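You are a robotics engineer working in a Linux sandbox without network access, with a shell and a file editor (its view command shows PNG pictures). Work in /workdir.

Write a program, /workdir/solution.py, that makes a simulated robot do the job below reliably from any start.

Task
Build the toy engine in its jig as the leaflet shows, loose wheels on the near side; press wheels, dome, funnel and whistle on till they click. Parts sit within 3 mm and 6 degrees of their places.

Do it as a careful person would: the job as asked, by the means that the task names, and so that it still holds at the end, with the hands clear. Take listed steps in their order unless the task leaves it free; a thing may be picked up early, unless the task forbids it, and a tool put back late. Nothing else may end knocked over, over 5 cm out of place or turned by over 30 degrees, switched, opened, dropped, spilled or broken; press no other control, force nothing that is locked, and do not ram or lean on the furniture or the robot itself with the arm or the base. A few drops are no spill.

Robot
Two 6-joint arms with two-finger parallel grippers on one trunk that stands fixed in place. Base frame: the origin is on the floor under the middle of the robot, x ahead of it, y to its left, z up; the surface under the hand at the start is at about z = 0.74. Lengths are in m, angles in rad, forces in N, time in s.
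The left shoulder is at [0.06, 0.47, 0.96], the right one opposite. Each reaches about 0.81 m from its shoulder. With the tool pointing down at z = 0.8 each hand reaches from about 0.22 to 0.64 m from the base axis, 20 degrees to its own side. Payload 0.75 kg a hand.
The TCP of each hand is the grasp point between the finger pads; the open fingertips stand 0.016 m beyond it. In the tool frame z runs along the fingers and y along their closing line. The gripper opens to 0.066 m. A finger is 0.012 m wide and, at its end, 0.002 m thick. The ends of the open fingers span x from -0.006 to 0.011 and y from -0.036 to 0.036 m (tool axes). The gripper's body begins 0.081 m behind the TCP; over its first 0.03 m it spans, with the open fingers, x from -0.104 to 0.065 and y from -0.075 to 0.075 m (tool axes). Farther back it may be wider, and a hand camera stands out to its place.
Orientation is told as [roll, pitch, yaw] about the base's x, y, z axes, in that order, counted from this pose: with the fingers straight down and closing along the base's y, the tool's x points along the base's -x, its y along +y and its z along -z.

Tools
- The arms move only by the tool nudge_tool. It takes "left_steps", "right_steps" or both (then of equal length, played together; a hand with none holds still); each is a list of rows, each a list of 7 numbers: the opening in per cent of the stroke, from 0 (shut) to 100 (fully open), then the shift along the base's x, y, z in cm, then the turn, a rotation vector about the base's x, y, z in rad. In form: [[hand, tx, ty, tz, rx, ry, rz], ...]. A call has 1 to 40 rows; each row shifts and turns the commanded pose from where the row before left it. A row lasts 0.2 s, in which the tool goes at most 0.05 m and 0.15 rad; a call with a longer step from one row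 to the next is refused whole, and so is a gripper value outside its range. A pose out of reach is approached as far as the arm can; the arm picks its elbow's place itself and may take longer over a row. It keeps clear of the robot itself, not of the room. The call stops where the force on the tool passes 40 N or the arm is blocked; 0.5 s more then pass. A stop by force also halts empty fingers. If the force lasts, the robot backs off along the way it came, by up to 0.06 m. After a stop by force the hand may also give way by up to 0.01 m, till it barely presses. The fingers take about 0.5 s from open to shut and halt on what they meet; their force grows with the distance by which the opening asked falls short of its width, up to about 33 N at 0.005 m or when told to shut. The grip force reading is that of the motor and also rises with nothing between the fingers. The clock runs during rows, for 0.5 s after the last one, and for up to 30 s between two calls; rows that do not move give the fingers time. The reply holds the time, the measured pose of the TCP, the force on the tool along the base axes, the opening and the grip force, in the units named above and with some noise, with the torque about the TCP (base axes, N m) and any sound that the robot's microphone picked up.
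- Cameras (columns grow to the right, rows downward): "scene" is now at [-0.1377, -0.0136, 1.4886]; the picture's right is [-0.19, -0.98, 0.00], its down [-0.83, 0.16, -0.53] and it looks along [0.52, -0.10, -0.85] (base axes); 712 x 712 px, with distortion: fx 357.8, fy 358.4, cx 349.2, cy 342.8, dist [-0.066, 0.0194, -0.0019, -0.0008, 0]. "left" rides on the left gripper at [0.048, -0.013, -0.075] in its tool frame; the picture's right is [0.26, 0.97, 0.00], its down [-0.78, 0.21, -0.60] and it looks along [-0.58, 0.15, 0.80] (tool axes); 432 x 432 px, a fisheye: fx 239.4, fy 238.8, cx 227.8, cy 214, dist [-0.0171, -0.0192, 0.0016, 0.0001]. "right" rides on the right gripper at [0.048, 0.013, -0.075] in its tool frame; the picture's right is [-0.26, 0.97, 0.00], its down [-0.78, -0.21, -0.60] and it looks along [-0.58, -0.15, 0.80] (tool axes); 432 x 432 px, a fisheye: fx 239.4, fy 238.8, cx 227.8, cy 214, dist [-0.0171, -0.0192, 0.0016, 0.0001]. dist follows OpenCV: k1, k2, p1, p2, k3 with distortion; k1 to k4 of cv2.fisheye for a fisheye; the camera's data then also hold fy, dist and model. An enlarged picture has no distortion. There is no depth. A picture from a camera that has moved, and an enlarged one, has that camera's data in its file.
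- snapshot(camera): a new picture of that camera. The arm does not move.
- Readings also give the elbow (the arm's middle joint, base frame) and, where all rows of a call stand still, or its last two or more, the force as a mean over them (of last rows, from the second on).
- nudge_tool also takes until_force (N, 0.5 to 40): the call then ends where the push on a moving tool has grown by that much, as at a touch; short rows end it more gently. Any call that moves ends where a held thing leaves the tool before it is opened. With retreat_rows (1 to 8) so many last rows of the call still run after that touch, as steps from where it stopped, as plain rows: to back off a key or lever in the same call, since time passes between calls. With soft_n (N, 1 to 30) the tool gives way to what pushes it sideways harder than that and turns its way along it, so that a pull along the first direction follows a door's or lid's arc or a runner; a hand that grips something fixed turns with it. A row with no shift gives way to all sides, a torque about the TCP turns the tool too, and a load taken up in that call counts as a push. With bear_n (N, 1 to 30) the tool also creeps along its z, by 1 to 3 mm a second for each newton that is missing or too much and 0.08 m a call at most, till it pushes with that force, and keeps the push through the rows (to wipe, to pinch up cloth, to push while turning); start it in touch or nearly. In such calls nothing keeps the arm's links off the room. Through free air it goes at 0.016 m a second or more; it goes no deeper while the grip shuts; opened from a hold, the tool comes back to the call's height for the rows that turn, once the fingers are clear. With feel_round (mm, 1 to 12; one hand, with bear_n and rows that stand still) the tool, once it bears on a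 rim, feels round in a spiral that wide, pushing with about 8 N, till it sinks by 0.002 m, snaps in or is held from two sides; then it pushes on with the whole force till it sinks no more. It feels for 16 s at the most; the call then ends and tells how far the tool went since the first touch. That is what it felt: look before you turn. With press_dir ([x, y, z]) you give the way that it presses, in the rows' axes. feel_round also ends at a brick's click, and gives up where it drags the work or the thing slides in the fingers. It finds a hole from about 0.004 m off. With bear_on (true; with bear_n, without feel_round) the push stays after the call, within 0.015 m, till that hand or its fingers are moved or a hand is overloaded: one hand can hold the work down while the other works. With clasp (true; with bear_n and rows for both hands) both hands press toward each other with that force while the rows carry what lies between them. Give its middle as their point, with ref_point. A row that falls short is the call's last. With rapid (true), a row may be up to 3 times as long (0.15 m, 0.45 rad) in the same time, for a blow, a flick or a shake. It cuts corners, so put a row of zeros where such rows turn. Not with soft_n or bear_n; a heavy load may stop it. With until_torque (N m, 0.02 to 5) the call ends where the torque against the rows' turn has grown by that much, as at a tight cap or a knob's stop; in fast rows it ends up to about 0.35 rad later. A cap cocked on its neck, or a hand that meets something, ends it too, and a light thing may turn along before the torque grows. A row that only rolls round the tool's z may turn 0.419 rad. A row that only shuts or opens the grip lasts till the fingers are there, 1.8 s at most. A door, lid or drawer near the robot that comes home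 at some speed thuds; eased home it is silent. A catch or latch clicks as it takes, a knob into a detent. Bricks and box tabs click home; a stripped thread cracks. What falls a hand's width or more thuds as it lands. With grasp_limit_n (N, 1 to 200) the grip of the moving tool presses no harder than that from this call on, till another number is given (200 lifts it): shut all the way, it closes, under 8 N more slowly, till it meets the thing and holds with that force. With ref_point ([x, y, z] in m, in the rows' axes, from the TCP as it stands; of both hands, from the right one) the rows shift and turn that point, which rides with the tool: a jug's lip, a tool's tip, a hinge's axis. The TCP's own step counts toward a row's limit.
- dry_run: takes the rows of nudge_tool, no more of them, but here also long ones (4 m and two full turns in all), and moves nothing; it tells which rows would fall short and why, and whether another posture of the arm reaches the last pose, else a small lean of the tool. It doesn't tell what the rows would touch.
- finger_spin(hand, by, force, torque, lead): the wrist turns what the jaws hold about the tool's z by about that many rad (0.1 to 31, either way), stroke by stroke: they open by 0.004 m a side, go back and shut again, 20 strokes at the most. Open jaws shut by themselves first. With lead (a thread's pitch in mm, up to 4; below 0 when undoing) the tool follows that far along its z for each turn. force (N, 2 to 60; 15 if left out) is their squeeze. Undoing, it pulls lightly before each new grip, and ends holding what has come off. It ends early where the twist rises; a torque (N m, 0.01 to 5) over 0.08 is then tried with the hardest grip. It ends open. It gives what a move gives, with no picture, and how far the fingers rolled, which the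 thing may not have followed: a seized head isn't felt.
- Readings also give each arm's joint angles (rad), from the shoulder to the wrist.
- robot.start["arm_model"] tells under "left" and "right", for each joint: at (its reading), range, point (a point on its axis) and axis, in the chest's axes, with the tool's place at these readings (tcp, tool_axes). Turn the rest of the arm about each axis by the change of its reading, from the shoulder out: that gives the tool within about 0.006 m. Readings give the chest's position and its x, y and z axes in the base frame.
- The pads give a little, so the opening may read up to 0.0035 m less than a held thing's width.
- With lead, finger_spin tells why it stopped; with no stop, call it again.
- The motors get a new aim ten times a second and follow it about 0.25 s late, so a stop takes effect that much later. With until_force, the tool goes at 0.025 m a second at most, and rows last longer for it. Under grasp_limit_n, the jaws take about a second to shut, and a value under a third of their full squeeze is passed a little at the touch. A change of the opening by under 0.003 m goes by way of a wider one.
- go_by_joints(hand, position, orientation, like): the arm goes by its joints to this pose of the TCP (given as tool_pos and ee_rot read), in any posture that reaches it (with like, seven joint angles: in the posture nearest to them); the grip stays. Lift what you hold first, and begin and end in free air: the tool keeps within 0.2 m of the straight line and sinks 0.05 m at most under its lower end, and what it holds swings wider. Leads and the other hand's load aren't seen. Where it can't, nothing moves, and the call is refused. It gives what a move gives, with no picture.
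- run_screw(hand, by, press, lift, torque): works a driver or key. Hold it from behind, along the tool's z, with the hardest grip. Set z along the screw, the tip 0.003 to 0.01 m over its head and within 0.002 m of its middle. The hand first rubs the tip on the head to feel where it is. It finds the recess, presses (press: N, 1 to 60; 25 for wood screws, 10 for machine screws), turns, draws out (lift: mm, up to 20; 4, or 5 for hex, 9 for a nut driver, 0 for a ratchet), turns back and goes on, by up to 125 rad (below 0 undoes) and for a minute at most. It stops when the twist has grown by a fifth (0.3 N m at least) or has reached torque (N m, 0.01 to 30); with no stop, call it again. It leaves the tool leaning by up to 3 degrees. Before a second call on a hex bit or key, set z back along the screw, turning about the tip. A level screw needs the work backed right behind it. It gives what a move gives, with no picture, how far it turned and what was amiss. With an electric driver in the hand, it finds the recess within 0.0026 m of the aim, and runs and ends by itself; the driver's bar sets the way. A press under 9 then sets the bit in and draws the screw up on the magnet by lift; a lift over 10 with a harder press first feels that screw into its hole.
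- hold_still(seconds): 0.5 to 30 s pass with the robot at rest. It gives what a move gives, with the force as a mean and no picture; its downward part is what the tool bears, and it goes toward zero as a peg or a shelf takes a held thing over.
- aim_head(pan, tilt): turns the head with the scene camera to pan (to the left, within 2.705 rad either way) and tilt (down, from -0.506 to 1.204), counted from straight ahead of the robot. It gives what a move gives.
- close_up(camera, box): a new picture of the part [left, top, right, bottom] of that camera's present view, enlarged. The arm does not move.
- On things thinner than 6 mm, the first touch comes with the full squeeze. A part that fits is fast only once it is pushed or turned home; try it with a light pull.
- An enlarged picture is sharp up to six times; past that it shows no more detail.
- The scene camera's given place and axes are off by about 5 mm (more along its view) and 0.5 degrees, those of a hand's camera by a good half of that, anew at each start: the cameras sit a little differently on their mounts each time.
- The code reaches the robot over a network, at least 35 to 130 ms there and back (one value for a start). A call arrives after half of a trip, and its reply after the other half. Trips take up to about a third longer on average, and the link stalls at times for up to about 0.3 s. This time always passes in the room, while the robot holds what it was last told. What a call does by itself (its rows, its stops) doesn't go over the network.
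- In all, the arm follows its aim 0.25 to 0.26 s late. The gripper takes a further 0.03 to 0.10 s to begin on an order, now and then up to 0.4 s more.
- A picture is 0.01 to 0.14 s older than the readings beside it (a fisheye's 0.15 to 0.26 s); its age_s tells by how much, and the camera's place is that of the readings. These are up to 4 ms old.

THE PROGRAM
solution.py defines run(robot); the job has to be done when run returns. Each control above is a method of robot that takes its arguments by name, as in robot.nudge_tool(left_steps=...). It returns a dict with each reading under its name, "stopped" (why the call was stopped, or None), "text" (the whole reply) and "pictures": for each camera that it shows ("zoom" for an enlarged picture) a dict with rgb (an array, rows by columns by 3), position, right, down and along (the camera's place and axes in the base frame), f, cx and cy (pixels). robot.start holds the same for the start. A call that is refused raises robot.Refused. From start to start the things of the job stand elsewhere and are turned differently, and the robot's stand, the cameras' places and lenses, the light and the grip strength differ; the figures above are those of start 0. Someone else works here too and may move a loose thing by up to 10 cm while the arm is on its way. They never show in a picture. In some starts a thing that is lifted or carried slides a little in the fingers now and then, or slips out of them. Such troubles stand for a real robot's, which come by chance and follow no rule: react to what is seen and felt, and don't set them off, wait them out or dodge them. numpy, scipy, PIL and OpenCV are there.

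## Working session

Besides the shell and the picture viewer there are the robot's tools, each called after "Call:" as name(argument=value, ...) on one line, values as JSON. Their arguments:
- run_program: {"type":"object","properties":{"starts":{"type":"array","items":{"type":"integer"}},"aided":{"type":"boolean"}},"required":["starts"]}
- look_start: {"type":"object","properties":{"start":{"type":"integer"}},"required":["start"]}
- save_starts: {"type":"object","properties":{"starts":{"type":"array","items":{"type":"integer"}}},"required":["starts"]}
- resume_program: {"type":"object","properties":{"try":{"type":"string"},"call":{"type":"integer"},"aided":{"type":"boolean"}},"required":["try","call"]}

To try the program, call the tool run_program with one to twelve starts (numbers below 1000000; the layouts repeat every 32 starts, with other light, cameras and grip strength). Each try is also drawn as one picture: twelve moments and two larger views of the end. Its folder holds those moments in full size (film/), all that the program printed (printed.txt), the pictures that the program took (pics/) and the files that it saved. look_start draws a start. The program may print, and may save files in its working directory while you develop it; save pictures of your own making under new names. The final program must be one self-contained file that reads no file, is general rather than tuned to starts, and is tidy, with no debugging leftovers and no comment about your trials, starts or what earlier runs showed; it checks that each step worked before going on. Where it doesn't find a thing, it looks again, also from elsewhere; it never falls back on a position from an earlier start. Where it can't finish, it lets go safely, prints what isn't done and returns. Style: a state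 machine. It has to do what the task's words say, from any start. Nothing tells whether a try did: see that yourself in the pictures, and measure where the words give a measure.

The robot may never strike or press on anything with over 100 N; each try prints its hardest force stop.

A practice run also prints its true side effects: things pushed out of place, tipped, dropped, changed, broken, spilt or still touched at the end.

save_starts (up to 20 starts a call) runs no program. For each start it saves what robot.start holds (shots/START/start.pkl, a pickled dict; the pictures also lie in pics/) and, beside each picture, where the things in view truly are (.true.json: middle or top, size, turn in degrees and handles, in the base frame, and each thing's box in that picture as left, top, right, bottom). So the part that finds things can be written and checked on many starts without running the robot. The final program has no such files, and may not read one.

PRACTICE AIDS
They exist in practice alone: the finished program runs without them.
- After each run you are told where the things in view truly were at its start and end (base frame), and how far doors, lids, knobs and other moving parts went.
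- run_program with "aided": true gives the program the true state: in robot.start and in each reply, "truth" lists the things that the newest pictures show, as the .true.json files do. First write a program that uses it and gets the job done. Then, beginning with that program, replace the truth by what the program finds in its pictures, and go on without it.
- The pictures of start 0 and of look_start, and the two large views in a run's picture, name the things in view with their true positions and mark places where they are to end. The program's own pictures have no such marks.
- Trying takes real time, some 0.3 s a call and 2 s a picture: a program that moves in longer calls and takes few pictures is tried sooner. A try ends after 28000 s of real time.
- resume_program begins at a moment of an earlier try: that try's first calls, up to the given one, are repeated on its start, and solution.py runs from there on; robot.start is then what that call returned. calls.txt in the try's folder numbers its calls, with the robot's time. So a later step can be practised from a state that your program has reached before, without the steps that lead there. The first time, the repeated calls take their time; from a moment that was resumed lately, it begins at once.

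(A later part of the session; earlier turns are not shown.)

View /workdir/tmp/m1.png

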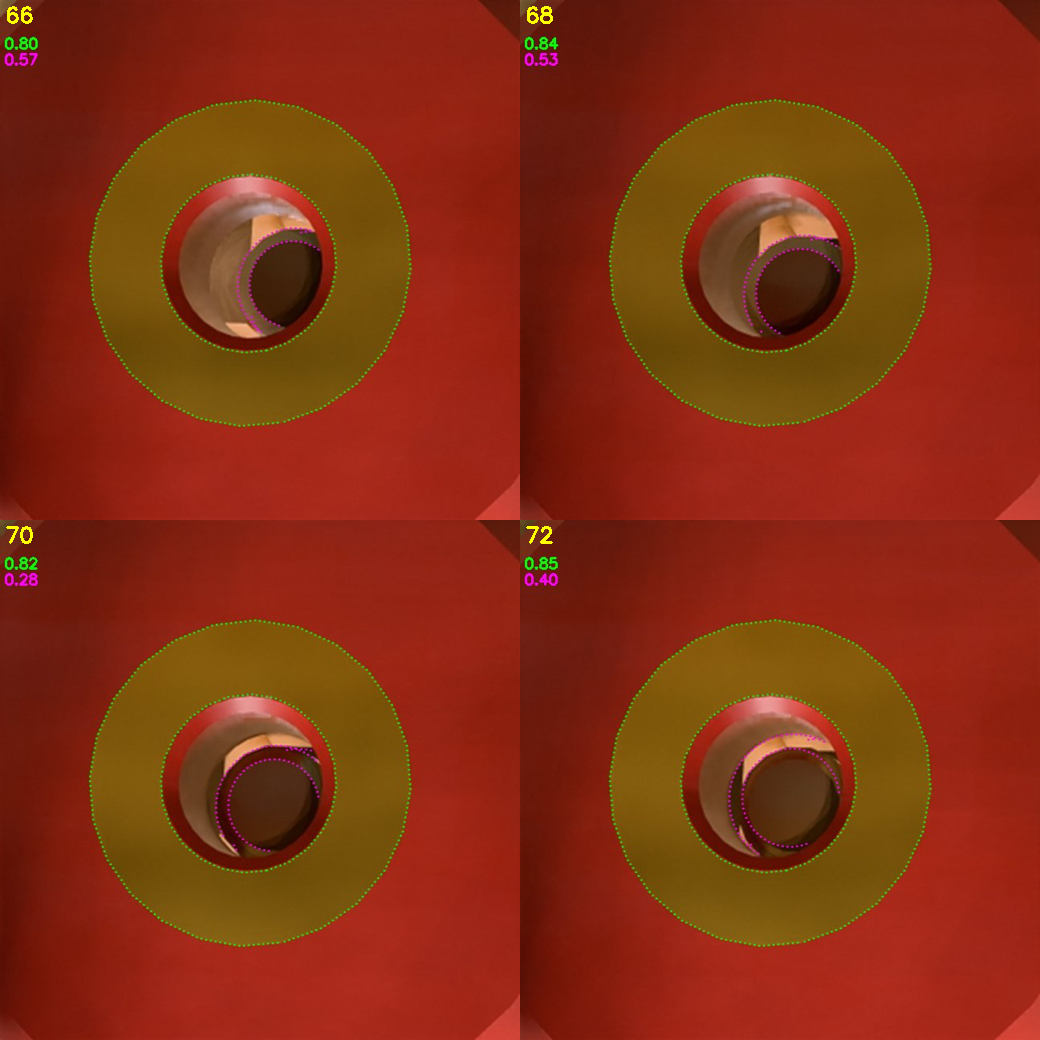

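```bash
cd /workdir && wc -l src/* && cat src/i_hands.py
```

```text
    90 src/a_math.py
   160 src/b_shape.py
   191 src/c_parts.py
   288 src/d_vision.py
   328 src/e_arm.py
   226 src/f_world.py
   551 src/g_plan.py
   231 src/h_eyes.py
   530 src/i_hands.py
   177 src/j_job.py
  2772 total
# ----------------------------------------------------------------------------- handling

RETRY_OFFSETS = np.array([(0, 0, 0), (0, 0, 0), (0, 1.3, 0.012), (0, -1.3, -0.012), (1.3, 0, -0.012), (-1.3, 0, 0.012)]) * (MM, MM, 1)


class Load:
    """A part in the fingers. hold is where the hand is seen to be in the part's frame, and taken is where it closed."""

    def __init__(self, arm, thing, grasp, hold):
        self.arm, self.thing, self.grasp, self.hold, self.taken = arm, thing, grasp, hold, hold

    @property
    def place(self):
        return self.arm.tool @ inv(self.hold)

    @property
    def firm(self):
        return -5 * MM < self.arm.gap - self.grasp.width < 3 * MM

    def tool_for(self, choice):
        """The hand's pose that puts the part where a choice has it, if it is still held about as that was made for."""
        if norm(difference(self.hold, choice.grasp.tool)[3:]) > 0.2:
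            raise Trouble(f"the {self.thing.kind.name} has turned in the fingers")
        return choice.place @ self.hold


class Hands:
    """What the arms can do with the parts. One arm works at a time, while the other is parked."""

    def __init__(self, link, eyes, arms, world):
        self.link, self.eyes, self.arms, self.world = link, eyes, arms, world
        self.calibrated, self.out, self.load, self.way_out = set(), None, None, None

    def along(self, vector):
        """A vector of the jig's frame in the world."""
        return self.world.jig[:3, :3] @ vector

    def park(self):
        if self.out:
            self.travel(self.out, PARKING[self.out.hand], self.out.opening)
            self.out = None

    def carried(self, arm, opening=0.0):
        """The hand, with the part that it holds or else also with its fingers as they are about to open."""
        load = self.load.thing.kind.bodies(inv(self.load.hold)) if self.load else finger_bodies(np.eye(4), opening)
        return Cluster(hand_bodies(np.eye(4), arm.gap) + load)

    def travel(self, arm, tool, opening=0.0):
        """Takes the hand to a pose by a way that clears everything, once the other arm is out of the way."""
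        if self.out is not arm:
            self.park()
            self.out = arm
        goal = arm.calibration.joints(arm.hand, tool)
        if not np.isfinite(goal).all():
            raise Trouble(f"a pose is out of the {arm.hand} arm's reach")
        planner = Planner(self.world, self.arms, self.world.bodies(self.load and self.load.thing))
        self.way_out = None
        for posture in planner.route(arm, self.carried(arm, opening), goal, 0.02 if arm in self.calibrated else 0.045):
            if norm(posture - arm.goal) > 0.005:
                arm.swing(posture)
            arm.opening = opening

    def outlooks(self, arm, point, count):
        """Postures, well above everything, in which the hand's camera looks at a point."""
        random, planner, postures = np.random.default_rng(0), Planner(self.world, self.arms, self.world.bodies()), []
        toward = unit((SHOULDERS[arm.hand] - point) * (1, 1, 0))
        for _ in range(20 * count):
            place = point + toward * random.uniform(0, 0.3) + random.uniform((-0.1, -0.1, 0.12), (0.1, 0.1, 0.26))
            tool = pose(place, rot(np.r_[random.normal(0, 0.45, 2), 0]) @ rot(Z * random.uniform(-np.pi, np.pi)) @ DOWN)
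            camera, q = tool @ CAMERA_MOUNTS[arm.hand], arm.reach(tool)
            if strain(q) < 2 and camera[:3, 2] @ unit(point + Z * 0.04 - camera[:3, 3]) > 0.88 and len(postures) < count:
                room, height = planner.clearance(arm, hand_cluster(66), q, 0.05)
                postures += [(q, tool, point - camera[:3, 3])] if room >= 0.05 and height > 0.11 else []
        return postures

    def look_down(self, arm, point):
        """The hand's view of a point from steeply above and past the fingers; None if it cannot look there."""
        def flaw(posture):
            _, tool, sight = posture
            around = point + np.r_[np.eye(3), -np.eye(3)] * 0.025
            return unit(sight)[2] + sum(finger.hides(point - sight, around).mean() for finger in finger_bodies(tool, FULL_GAP))

        if not (postures := self.outlooks(arm, point, 60)):
            return None
        self.travel(arm, min(postures, key=flaw)[1], opening=FULL_GAP)
        return self.eyes.hand_view(arm)

    def examine(self, thing):
        """Looks for a part where it is believed to be, with one hand's camera and then the other's. Tells whether it is there."""
        arms = sorted(self.arms, key=lambda arm: norm(SHOULDERS[arm.hand] - thing.middle) - 0.1 * (arm is self.out))
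        return any((view := self.look_down(arm, thing.middle)) and self.eyes.confirm(arm, view, thing) for arm in arms)

    def calibrate(self, arm):
        """Looks at the jig from the postures that tell the most about the arm, and at the fingers."""
        def worth(k):
            distance = norm(postures[k][2])
            noise = np.repeat([distance ** 2 * 0.01, distance * 0.008], 3) ** 2
            return np.linalg.slogdet(arm.calibration.camera_doubt(arm.hand, postures[k][0]) / noise + np.eye(6))[1]

        postures, seen = self.outlooks(arm, self.world.jig[:3, 3], 150), 0
        for gap in [FULL_GAP, 0.02, 0.04] * 4:
            if seen < 7 and postures:
                self.travel(arm, postures.pop(max(range(len(postures)), key=worth))[1], opening=gap)
                view = self.eyes.hand_view(arm)
                seen += self.eyes.sight_engine(arm, view) is not None
                self.eyes.sight_fingers(arm, view)
        if seen < 4:
            raise Trouble(f"the {arm.hand} hand's camera does not find the jig")
        self.calibrated.add(arm)

    def sweep(self, fallen):
        """Looks over the table with the hands' cameras till all parts are found, first where the head cannot see."""
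        jig = self.world.jig[:3, 3]
        for places in ([(-0.2, 0.12), (-0.2, 0.38)], [(0.1, 0.08), (0.12, 0.38), (-0.05, 0.3)]):
            for (arm, side), (x, y) in itertools.product(zip(self.arms, (1, -1)), places):
                point = jig + (x, side * y, 0)
                if self.world.missing() and (view := self.look_down(arm, point)):
                    self.world.things += self.eyes.search(view, point, 0.2, self.world.missing(), fallen)

    def approach(self, thing, choice):
        """Looks at a part and brings the hand nearly to it. Gives the hand's pose at the part, or None if that has been moved."""
        arm, hold = choice.arm, inv(thing.pose) @ choice.tool
        self.travel(arm, shifted(choice.tool @ BACK, Z * 0.025), opening=choice.grasp.opening)
        for doubt, back in ((3 * MM, 0.022), (1 * MM, 0.004)):
            view = self.eyes.hand_view(arm)
            if not self.eyes.locate_loose(arm, view, thing, doubt, 12 * doubt):
                if not self.eyes.refind(view, thing):
                    self.world.forget(thing)
                    raise Trouble(f"the {thing.kind.name} is not where it was")
                self.withdraw()
                return None
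            self.way_out = thing.pose @ hold @ BACK
            arm.glide(thing.pose @ hold @ pose(-Z * back))
        arm.settle(thing.pose @ hold @ pose(-Z * back), tolerance(1.5, 1.5, 1.5, 0.03), PADS)
        return thing.pose @ hold

    def grasp(self, thing, choice):
        """Closes the fingers on a part. Tells whether it still lay where the choice was made for."""
        arm, grasp = choice.arm, choice.grasp
        try:
            if (target := self.approach(thing, choice)) is None:
                return False
            arm.settle(target, tolerance(1, 1, 0.8, 0.03), PADS)
            arm.set_gap(0)
            off, closing = difference(grasp.tool @ inv(target) @ arm.tool, grasp.tool), grasp.tool[:3, 1]
            load = Load(arm, thing, grasp, stepped(grasp.tool, np.r_[off[:3] - closing * (off[:3] @ closing), closing * (off[3:] @ closing)]))
            if not load.firm:
                arm.set_gap(grasp.opening)
                raise Trouble(f"the fingers did not close squarely on the {thing.kind.name}")
        except Trouble:
            grasp.cost += 1.5 * (thing in self.world.things)
            raise
        self.load = load
        self.way_out = Planner(self.world, self.arms, self.world.bodies(thing)).lifted(arm, self.carried(arm))
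        return True

    def drag(self, plan):
        """Presses the shut fingertips on a part and draws it along. Tells whether it still lay where the plan was made for."""
        arm, thing, tip = plan.pick.arm, plan.thing, inv(plan.pick.grasp.tool)[:3, 3]
        if (target := self.approach(thing, plan.pick)) is None:
            return False
        thing.relays, thing.pushed = thing.relays + 1, True
        for force in (0, 4, 8):
            arm.wipe([target], -Z * force, tip)
        arm.wipe(swept(target, plan.stroke, 4 * MM), -Z * 8, tip)
        arm.relax()
        self.way_out, thing.pose = shifted(arm.tool @ BACK, Z * 0.01), shifted(thing.pose, plan.stroke)
        self.withdraw()
        return True

    def withdraw(self):
        """Takes the hand out of the narrow place where it is, if it is in one."""
        if self.way_out is not None:
            target, self.way_out = self.way_out, None
            self.out.glide(target)

    def let_go(self, relaxed=True):
        """Opens the fingers so far that they keep as clear of the part as of its neighbours."""
        load, arm = self.load, self.load.arm
        planner = Planner(self.world, self.arms, self.world.bodies(load.thing))

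        def room(gap):
            cluster = hand_cluster(round(gap / MM))
            return min([(gap - load.grasp.width) / 2] + [planner.obstacles.clearance(cluster, arm.tool @ back, 0.01) + 1 * MM
                                                         for back in (np.eye(4), BACK)])

        if relaxed:
            arm.relax()
        load.thing.pose = load.place
        self.load, self.way_out = None, arm.tool @ BACK
        arm.set_gap(max(np.linspace(load.grasp.release, min(load.grasp.width + 0.022, FULL_GAP), 8), key=room))
        self.withdraw()

    def check_hold(self, view, doubt=1.0, wary=False):
        """Sees how the part is held. Tells how well it shows."""
        load = self.load
        load.thing.pose = load.place
        close = self.eyes.enlarged(load.arm.hand, view, load.thing.middle, 0.035) if load.thing.kind is AXLE else view
        return self.eyes.sight_held(close, load, doubt, wary) if load.firm else 0.0

    def learn_hold(self):
        """Sees how the part has been taken while it is still over the table, where it shows best."""
        if self.check_hold(self.eyes.hand_view(self.load.arm), doubt=2.4) < 0.45:
            raise Trouble(f"the {self.load.thing.kind.name} has not come up in the fingers as it was taken")
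        self.load.taken = self.load.hold

    def look(self, seat=np.eye(4)):
        """Checks the part in the fingers. Gives its seat on the engine, as the same picture shows it.

        A keeper is hard to make out here, since its sides mirror the wood."""
        load, view = self.load, self.eyes.hand_view(self.load.arm)
        load.thing.pose = load.place
        fix = self.eyes.sight_engine(load.arm, view)
        wary = load.thing.kind is KEEPER
        if self.check_hold(view, wary=wary) < (0.33 if wary else 0.45):
            raise Trouble(f"the {load.thing.kind.name} is not in the fingers as it was")
        return view, seat if fix is None else fix @ seat

    def set_down(self, choice):
        """Lowers the part till the table bears it; from higher up if it does not show how it is held."""
        load, arm = self.load, self.load.arm
        self.travel(arm, pose(Z * 0.035) @ choice.place @ load.hold)
        doubt = 1.5 * MM if self.check_hold(self.eyes.hand_view(arm), doubt=2.0) > 0.6 else 0.012
        target = load.tool_for(choice)
        self.way_out = shifted(target, Z * LIFT)
        arm.glide(shifted(target, Z * (4 * MM + 2 * doubt)))
        arm.advance(target, PADS, -Z, -doubt, 2.5 * MM, 2.5 * MM)
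        self.let_go()
        load.thing.pose, load.thing.relays = choice.place, load.thing.relays + 1
        if not self.eyes.locate_loose(arm, self.eyes.hand_view(arm), load.thing, 3 * MM, 0.2):
            raise Trouble(f"the {load.thing.kind.name} does not lie as it was set down")

    def unload(self):
        """Backs the hand out and sets down what it holds; a part that has left the fingers counts as missing."""
        self.withdraw()
        load = self.load
        if load and not load.firm:
            self.load = None
            self.world.things.remove(load.thing)
        elif load:
            load.thing.pose = load.place
            plan = plan_unloading(self.world, self.arms, load.thing, Choice(0, load.arm, load.grasp.slid(load.hold), load.place))
            if not plan:
                raise Trouble(f"there is no place to put the {load.thing.kind.name} down")
            self.set_down(plan.put)

    def rake(self, plan):
        """Pushes a part over the table with the lower end of the footplate, and lays that back."""
        load, arm, thing = self.load, self.load.arm, plan.raked
        self.travel(arm, pose(Z * 0.035) @ plan.put.place @ load.hold)
        self.look()
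        start, corners = load.tool_for(plan.put), apply(plan.put.place, PLATE.corners)
        self.way_out = shifted(start, Z * LIFT)
        thing.relays, thing.pushed = thing.relays + 1, True
        arm.glide(shifted(start, Z * 4 * MM))
        arm.settle(start, tolerance(2, 2, 1.2, 0.03), apply(inv(start), corners[corners[:, 2].argmin()]), tries=4)
        arm.glide(shifted(start, plan.stroke + unit(plan.stroke) * 8 * MM), 0.008)
        self.way_out, thing.pose = shifted(arm.tool, Z * LIFT - unit(plan.stroke) * 0.025), shifted(thing.pose, plan.stroke)
        self.withdraw()
        self.set_down(plan.pick)

    def hover(self, step, choice, offset):
        """Brings the part to an offset from its place. Gives that place, in a turn that suits how it is now held."""
        load = self.load
        self.learn_hold()
        for _ in range(3):
            place = pose(-Z * step.short) @ choice.place
            self.travel(load.arm, pose(self.along(offset)) @ place @ load.hold)
            view, _ = self.look()
            if (slide := np.abs(difference(load.hold, choice.grasp.tool) / tolerance(2, 2, 2, 0.04)).max()) < 1:
                break
            planner = Planner(self.world, [load.arm], self.world.bodies(load.thing))
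            choices = planner.fits(step, [(load.arm, load.grasp.slid(load.hold))]).ranked(1)
            if not choices and slide > 2:
                raise Trouble(f"the {step.kind.name} has slid too far in the fingers")
            choice = first(choices) or choice
            if norm(difference(pose(-Z * step.short) @ choice.place, place)) < 0.01:
                break
        return view, place

    def fit(self, step, choice):
        """Lowers the part onto the engine, searching a little if it lands on a rim. A cap is then pressed home."""
        load, arm = self.load, self.load.arm
        _, place = self.hover(step, choice, step.aside + Z * (step.catches[0] + 0.012))
        self.way_out, middle = arm.tool, apply(self.world.jig, (0, step.y, step.place[2, 3]))
        self.link.clicked()
        for x, y, turn in RETRY_OFFSETS:
            seated = self.aim(place, self.along(step.aside) + Z * (step.catches[0] + 0.005))
            target, point = motion(np.r_[self.along(step.aside) + (x, y, 0), 0, 0, turn], middle) @ seated, apply(inv(seated), middle)
            if self.lower(step, target, point):
                break
            arm.relax()
            arm.advance(shifted(arm.tool, Z * (step.catches[0] + arm.miss(target, point)[2])), point, Z, 0, 5 * MM, 8 * MM, gain=0.3)
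        else:
            raise Trouble(f"{step} does not go in")
        if step.kind in CAPS:
            load.thing.home = self.press(arm, apply(inv(load.hold), load.thing.kind.middle))
        if step.kind is AXLE:
            self.rest_axle(seated)
        self.let_go(relaxed=step.kind is not AXLE)
        load.thing.pose, load.thing.step = place, step

    def aim(self, place, offset):
        """Holds the part at an offset from its place and looks. Gives the hand's pose that would seat it."""
        load = self.load
        for _ in range(3):
            load.arm.glide(pose(offset) @ place @ load.hold)
            hold = load.hold
            seat = self.look(place)[1]
            if (np.abs(difference(load.hold, hold)) < tolerance(3, 3, 3, 0.04)).all():
                return seat @ load.hold
        raise Trouble(f"the {load.thing.kind.name} keeps sliding in the fingers")

    def lower(self, step, target, point):
        """Goes down past each catch in short strides, easing off where the part binds. Tells whether it got past them all."""
        arm = self.load.arm

        def height():
            return -arm.miss(target, point)[2]

        def slide(end, gain, free=False):
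            for stride in (4 * MM if step.kind is ROOF else 8 * MM, 3 * MM, 3 * MM):
                if arm.advance(target, point, -Z, end, stride, 8 * MM, gain):
                    if free:
                        arm.anchor()
                    return True
                nearly = height() < end + 2 * MM
                arm.relax()
                if nearly:
                    return True
            return False

        def past(catch, gain=0.7):
            return arm.advance(target, point, -Z, max(catch - 5 * MM, step.short), 2 * MM, 4 * MM, gain) or height() < catch - 3.5 * MM

        for catch in step.catches:
            if not slide(catch + 2.5 * MM, 0.7, free=catch == step.catches[0] or step.kind is AXLE):
                return False
            arm.settle(shifted(target, Z * (catch + 2 * MM)), tolerance(0.5, 0.5, 2, 0.008), point, tries=3)
            if not (past(catch) or step.kind is KEEPER and arm.rub(point, self.along(Y * 1 * MM)) and past(catch, gain=0)):
                return False
        if step.kind is AXLE:
            return slide(3 * MM, 0.3)
        if down := slide(max(3 * MM, step.short), 0.3):
            arm.advance(target, point, -Z, step.short or -1.5 * MM, 1.5 * MM, 2.5 * MM, gain=0)
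        return down or step.kind is not KEEPER

    def rest_axle(self, level):
        """An axle only just balances in its slot: its wheel end is laid down first, and drawn lightly against the chassis."""
        arm, across = self.load.arm, self.along(Y)
        dipped = motion(np.r_[Z * 1 * MM - across * (arm.miss(level, PADS)[:3] @ across), across * 3 * DEG], apply(level, PADS)) @ level
        arm.glide(shifted(dipped, self.along(np.array([2.5, 0, 1]) * MM)))
        if arm.advance(dipped, PADS, self.along(-X), 0.4 * MM, 1.5 * MM, 4 * MM, gain=0.5):
            arm.advance(dipped, PADS, self.along(-X), -2.5 * MM, 1.2 * MM, 1.8 * MM, gain=0.5)

    def press(self, arm, point):
        """Bears down harder and harder. Tells whether something has clicked."""
        for force in (5, 9, 14, 20):
            arm.bear(-Z * force, point)
            if self.link.clicked():
                return True
        return False

    def thread(self, step, choice):
        """Slides the wheel onto its axle, which is watched through the wheel's hole, and levels the two."""
        load, arm, axle = self.load, self.load.arm, self.world.in_line(AXLE, step)
        view, place = self.hover(step, choice, np.array([-0.025, 0, 0.042]))
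        seen = self.eyes.sight_axle(self.eyes.enlarged(arm.hand, view, apply(axle.pose, Z * 0.06), 0.016), axle, 0.4)
        if axle.tipped:
            axle.astray = True
            raise Trouble(f"{axle.step} has tipped")
        turn, way = rot(turn_between(place[:3, 2], axle.pose[:3, 2])) @ place[:3, :3], -axle.pose[:3, 2]

        def miss(distance=0.0):
            """What the hand has to do to hold the wheel's face in line with the axle, at a distance before its end."""
            return arm.miss(pose(apply(axle.pose, Z * (AXLE.height + distance)), turn) @ load.hold, hub)

        def aside():
            return miss()[:3] - way * (miss()[:3] @ way)

        hub, fine = inv(load.hold)[:3, 3], tolerance(0.6, 0.2, 0.2, 0.005)
        self.way_out = pose(apply(axle.pose, Z * (AXLE.height + 0.018)), turn) @ load.hold
        arm.glide(shifted(self.way_out, way * 4 * MM))
        arm.settle(shifted(self.way_out, way * 9 * MM), tolerance(2, 1, 1, 0.015), hub, tries=4)
        for looks, allowed in enumerate(np.linspace(0.5, 1.4, 10) * MM):
            held, shows = self.eyes.sight_through_wheel(load, axle, (0.2, 0.8, 1.2))
            seen, hub = seen or shows, inv(load.hold)[:3, 3]
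            if (left := miss()[:3] @ way) < 3.5 * MM and norm(aside()) < allowed and held and seen:
                break
            if looks > 2 and not (held and seen):
                raise Trouble(f"{axle.step} does not show through its wheel")
            arm.steer(miss(max(left - 4 * MM, 2.3 * MM)), hub, fine)
        else:
            raise Trouble(f"{step} does not line up with its axle")
        start, stride, depth, axle.astray = axle.middle, left + 2.5 * MM, -left, True
        for _ in range(6):
            arm.steer(np.r_[0.7 * aside(), 0, 0, 0], hub, fine, way * stride)
            if depth < 1 * MM and norm(aside()) > 2.6 * MM:
                raise Trouble(f"{step} has missed its axle")
            self.eyes.sight_through_wheel(load, axle, (1.0, 0.4, 0.4))
            depth, stride = -miss()[:3] @ way, 2.3 * MM
            if depth > 7 * MM or (axle.middle - start) @ way > 4.5 * MM or (place - load.place)[:3, 3] @ way < 2.5 * MM:
                break
        if depth < 4.5 * MM:
            raise Trouble(f"{step} does not go onto its axle")
        start = arm.tool
        end = pose(self.along(np.array([-0.8 * MM, (load.place - place)[:3, 3] @ self.along(Y), 0.5 * MM]))) @ place @ load.hold
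        for share in (0.5, 1):
            arm.steer(arm.miss(stepped(start, difference(end, start) * share), hub), hub, fine)
        self.let_go()
        load.thing.pose, load.thing.step, axle.pose, axle.astray = place, step, self.world.jig @ axle.step.place, False

    def poke(self, thing, hub, radius, stroke):
        """Pushes a part toward its place with the shut fingers, and stays there. Tells how far short they came to rest."""
        thing.pose = self.world.jig @ thing.step.place
        choice = Planner(self.world, self.arms, self.world.bodies(thing)).pokes(thing, apply(thing.pose, hub), radius, stroke)
        if not choice:
            return None
        arm, start = choice.arm, shifted(choice.tool, -stroke)
        self.travel(arm, shifted(start, Z * 0.025))
        self.way_out = arm.tool
        self.eyes.sight_engine(arm, self.eyes.hand_view(arm), without=thing)
        arm.glide(shifted(start, Z * 5 * MM))
        arm.settle(start, tolerance(1.5, 1.5, 1, 0.03), PADS, tries=3)
        arm.advance(choice.tool, PADS, unit(stroke), -5 * MM, 3 * MM, 4.5 * MM)
        return arm.miss(choice.tool, PADS)[:3] @ unit(stroke)

    def push_flush(self, axle):
        """Pushes an axle in till its fixed wheel lies against the chassis."""
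        stroke, axle.astray, axle.presses = 0.017 if axle.astray else 0.011, False, axle.presses + 1
        if self.poke(axle, np.zeros(3), 0.015, self.along(-X * stroke)) is not None:
            self.out.relax()
            self.out.shift(self.along(X * 4 * MM))
            self.withdraw()

    def centre(self, keeper):
        """Closes the fingers lightly just above a keeper's place, so that it drops in if one of its ends hangs on a wheel."""
        pairs = [(arm, Grasp(grasp.tool, 0.056, 0.06)) for arm in self.arms for grasp in grasps_of(KEEPER) if grasp.width > 0.03]
        for choice in Planner(self.world, self.arms, self.world.bodies(keeper)).fits(keeper.step, pairs).ranked(1):
            arm = choice.arm
            self.travel(arm, shifted(choice.tool, Z * 0.03), opening=choice.grasp.opening)
            self.way_out = arm.tool
            self.eyes.sight_engine(arm, self.eyes.hand_view(arm), without=keeper)
            arm.glide(shifted(choice.tool, Z * 5 * MM))
            arm.settle(choice.tool, tolerance(0.6, 1, 0.8, 0.02), PADS, tries=4)
            arm.set_gap(0.033, grip=5)
            arm.set_gap(choice.grasp.opening)
            self.withdraw()

    def push_down(self, thing):
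        """Pushes a part down from above, beside the peg if that stands out of it."""
        top = Z * thing.kind.height + X * 0.013 * (thing.kind in (SMOKEBOX, CAB, ROOF))
        high = max(0, thing.middle[2] - apply(self.world.jig @ thing.step.place, thing.kind.middle)[2])
        self.link.clicked()
        if (short := self.poke(thing, top, 0, -Z * (high + (0.018 if thing.kind is KEEPER else 0.008)))) is None:
            raise Trouble(f"no hand can get at {thing.step} to press it")
        thing.home = self.press(self.out, PADS) if thing.kind in CAPS else abs(short) < 2.5 * MM
        self.out.relax()
        self.withdraw()
        if short < -3.5 * MM and not thing.home:
            self.world.things.remove(thing)
            raise Trouble(f"the fingers do not feel {thing.step}")

    def pinch(self, wheel):
        """Presses a wheel onto its axle: one fingertip bears on the far wheel's tread while the other closes on the hub."""
        world, axle = self.world, self.world.in_line(AXLE, wheel.step)
        others = [body for thing in world.things if thing not in (wheel, axle) for body in thing.bodies]
        choice = Planner(world, self.arms, world.fixtures() + [Body(JIG, world.jig)] + others).pinches(wheel.step)
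        if not choice:
            raise Trouble(f"no hand can get at {wheel.step} to press it")
        arm, outward, tip = choice.arm, choice.place[:3, 2], inv(choice.grasp.tool)[:3, 3]
        astride = shifted(choice.tool, self.along(-X * 4 * MM))
        self.travel(arm, shifted(astride, outward * 0.028), opening=FULL_GAP)
        self.way_out = arm.tool
        arm.settle(shifted(astride, outward * 0.028), tolerance(1, 2, 2, 0.02), tip, tries=2)
        arm.advance(astride, tip, -outward, 7 * MM, 5 * MM, 5 * MM)
        view = self.eyes.hand_view(arm)
        self.eyes.sight_engine(arm, view)
        wheel.pose = world.jig @ shifted(wheel.step.place, -X * 2 * MM)
        if not self.eyes.locate(view, wheel, spread_of((2 * MM, 0.4 * MM, 0.4 * MM), 0), 0.5):
            raise Trouble(f"{wheel.step} does not show")
        hub = apply(inv(world.jig) @ wheel.pose, Z * WHEEL.height)[0]
        target = shifted(choice.tool, self.along(X * (hub + 0.0372)))
        arm.settle(shifted(target, outward * 3 * MM), tolerance(0.5, 1, 1, 0.01), tip)
        arm.settle(shifted(target, outward * 0.5 * MM), tolerance(0.4, 0.8, 0.5, 0.01), tip)
        clicked = self.squeeze(arm, target, tip, outward)
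        arm.relax()
        arm.set_gap(FULL_GAP)
        self.withdraw()
        wheel.home = axle.home = clicked or self.link.clicked()
        if wheel.home:
            wheel.pose = world.jig @ wheel.step.place

    def squeeze(self, arm, target, tip, outward):
        """Bears on the tread, dragging the fingertip so that it keeps its place, and closes. Tells whether it has clicked."""
        def strayed(way):
            return (apply(arm.tool, tip * (1, arm.gap / FULL_GAP, 1)) - apply(target, tip)) @ way / MM

        def on_tread():
            return strayed(outward) > -4 and -3.5 < strayed(far) < 4

        self.link.clicked()
        far, opening = self.along(X), arm.gap - 7.5 * MM
        for bearing, drag in ((2.5, 0), (5, 2.5), (8, 4.5), (12, 4.5), (16, 4.5)):
            if strayed(outward) < -4:
                return False
            arm.bear(-outward * bearing - far * np.clip(drag + 1.5 * strayed(far), -3, min(bearing, 9)), tip)
        for grip, bearing, push in ((12, 16, 0), (12, 21, 2), (16, 21, 2)):
            for action in (functools.partial(arm.set_gap, opening, grip), functools.partial(arm.bear, -outward * bearing + far * push, tip)):
                if on_tread():
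                    action()
                if self.link.clicked():
                    return True
        return False

    def inspect(self, thing):
        """Checks, with the hand that has just let go, that a part is on the engine, and whether it is right down.

        A keeper that does not show is left to be felt for."""
        view, level = self.eyes.hand_view(self.out), thing.middle[2]
        self.eyes.sight_engine(self.out, view, without=thing)
        shows = thing.home or self.eyes.sight_seated(view, thing)
        if not shows and thing.kind is not KEEPER:
            raise Trouble(f"{thing.step} does not show in its place")
        if thing.kind not in (AXLE, WHEEL, *CAPS):
            thing.home = shows and thing.middle[2] < level + 2.5 * MM
        if thing.home or thing.kind is KEEPER:
            thing.pose = self.world.jig @ thing.step.place
```

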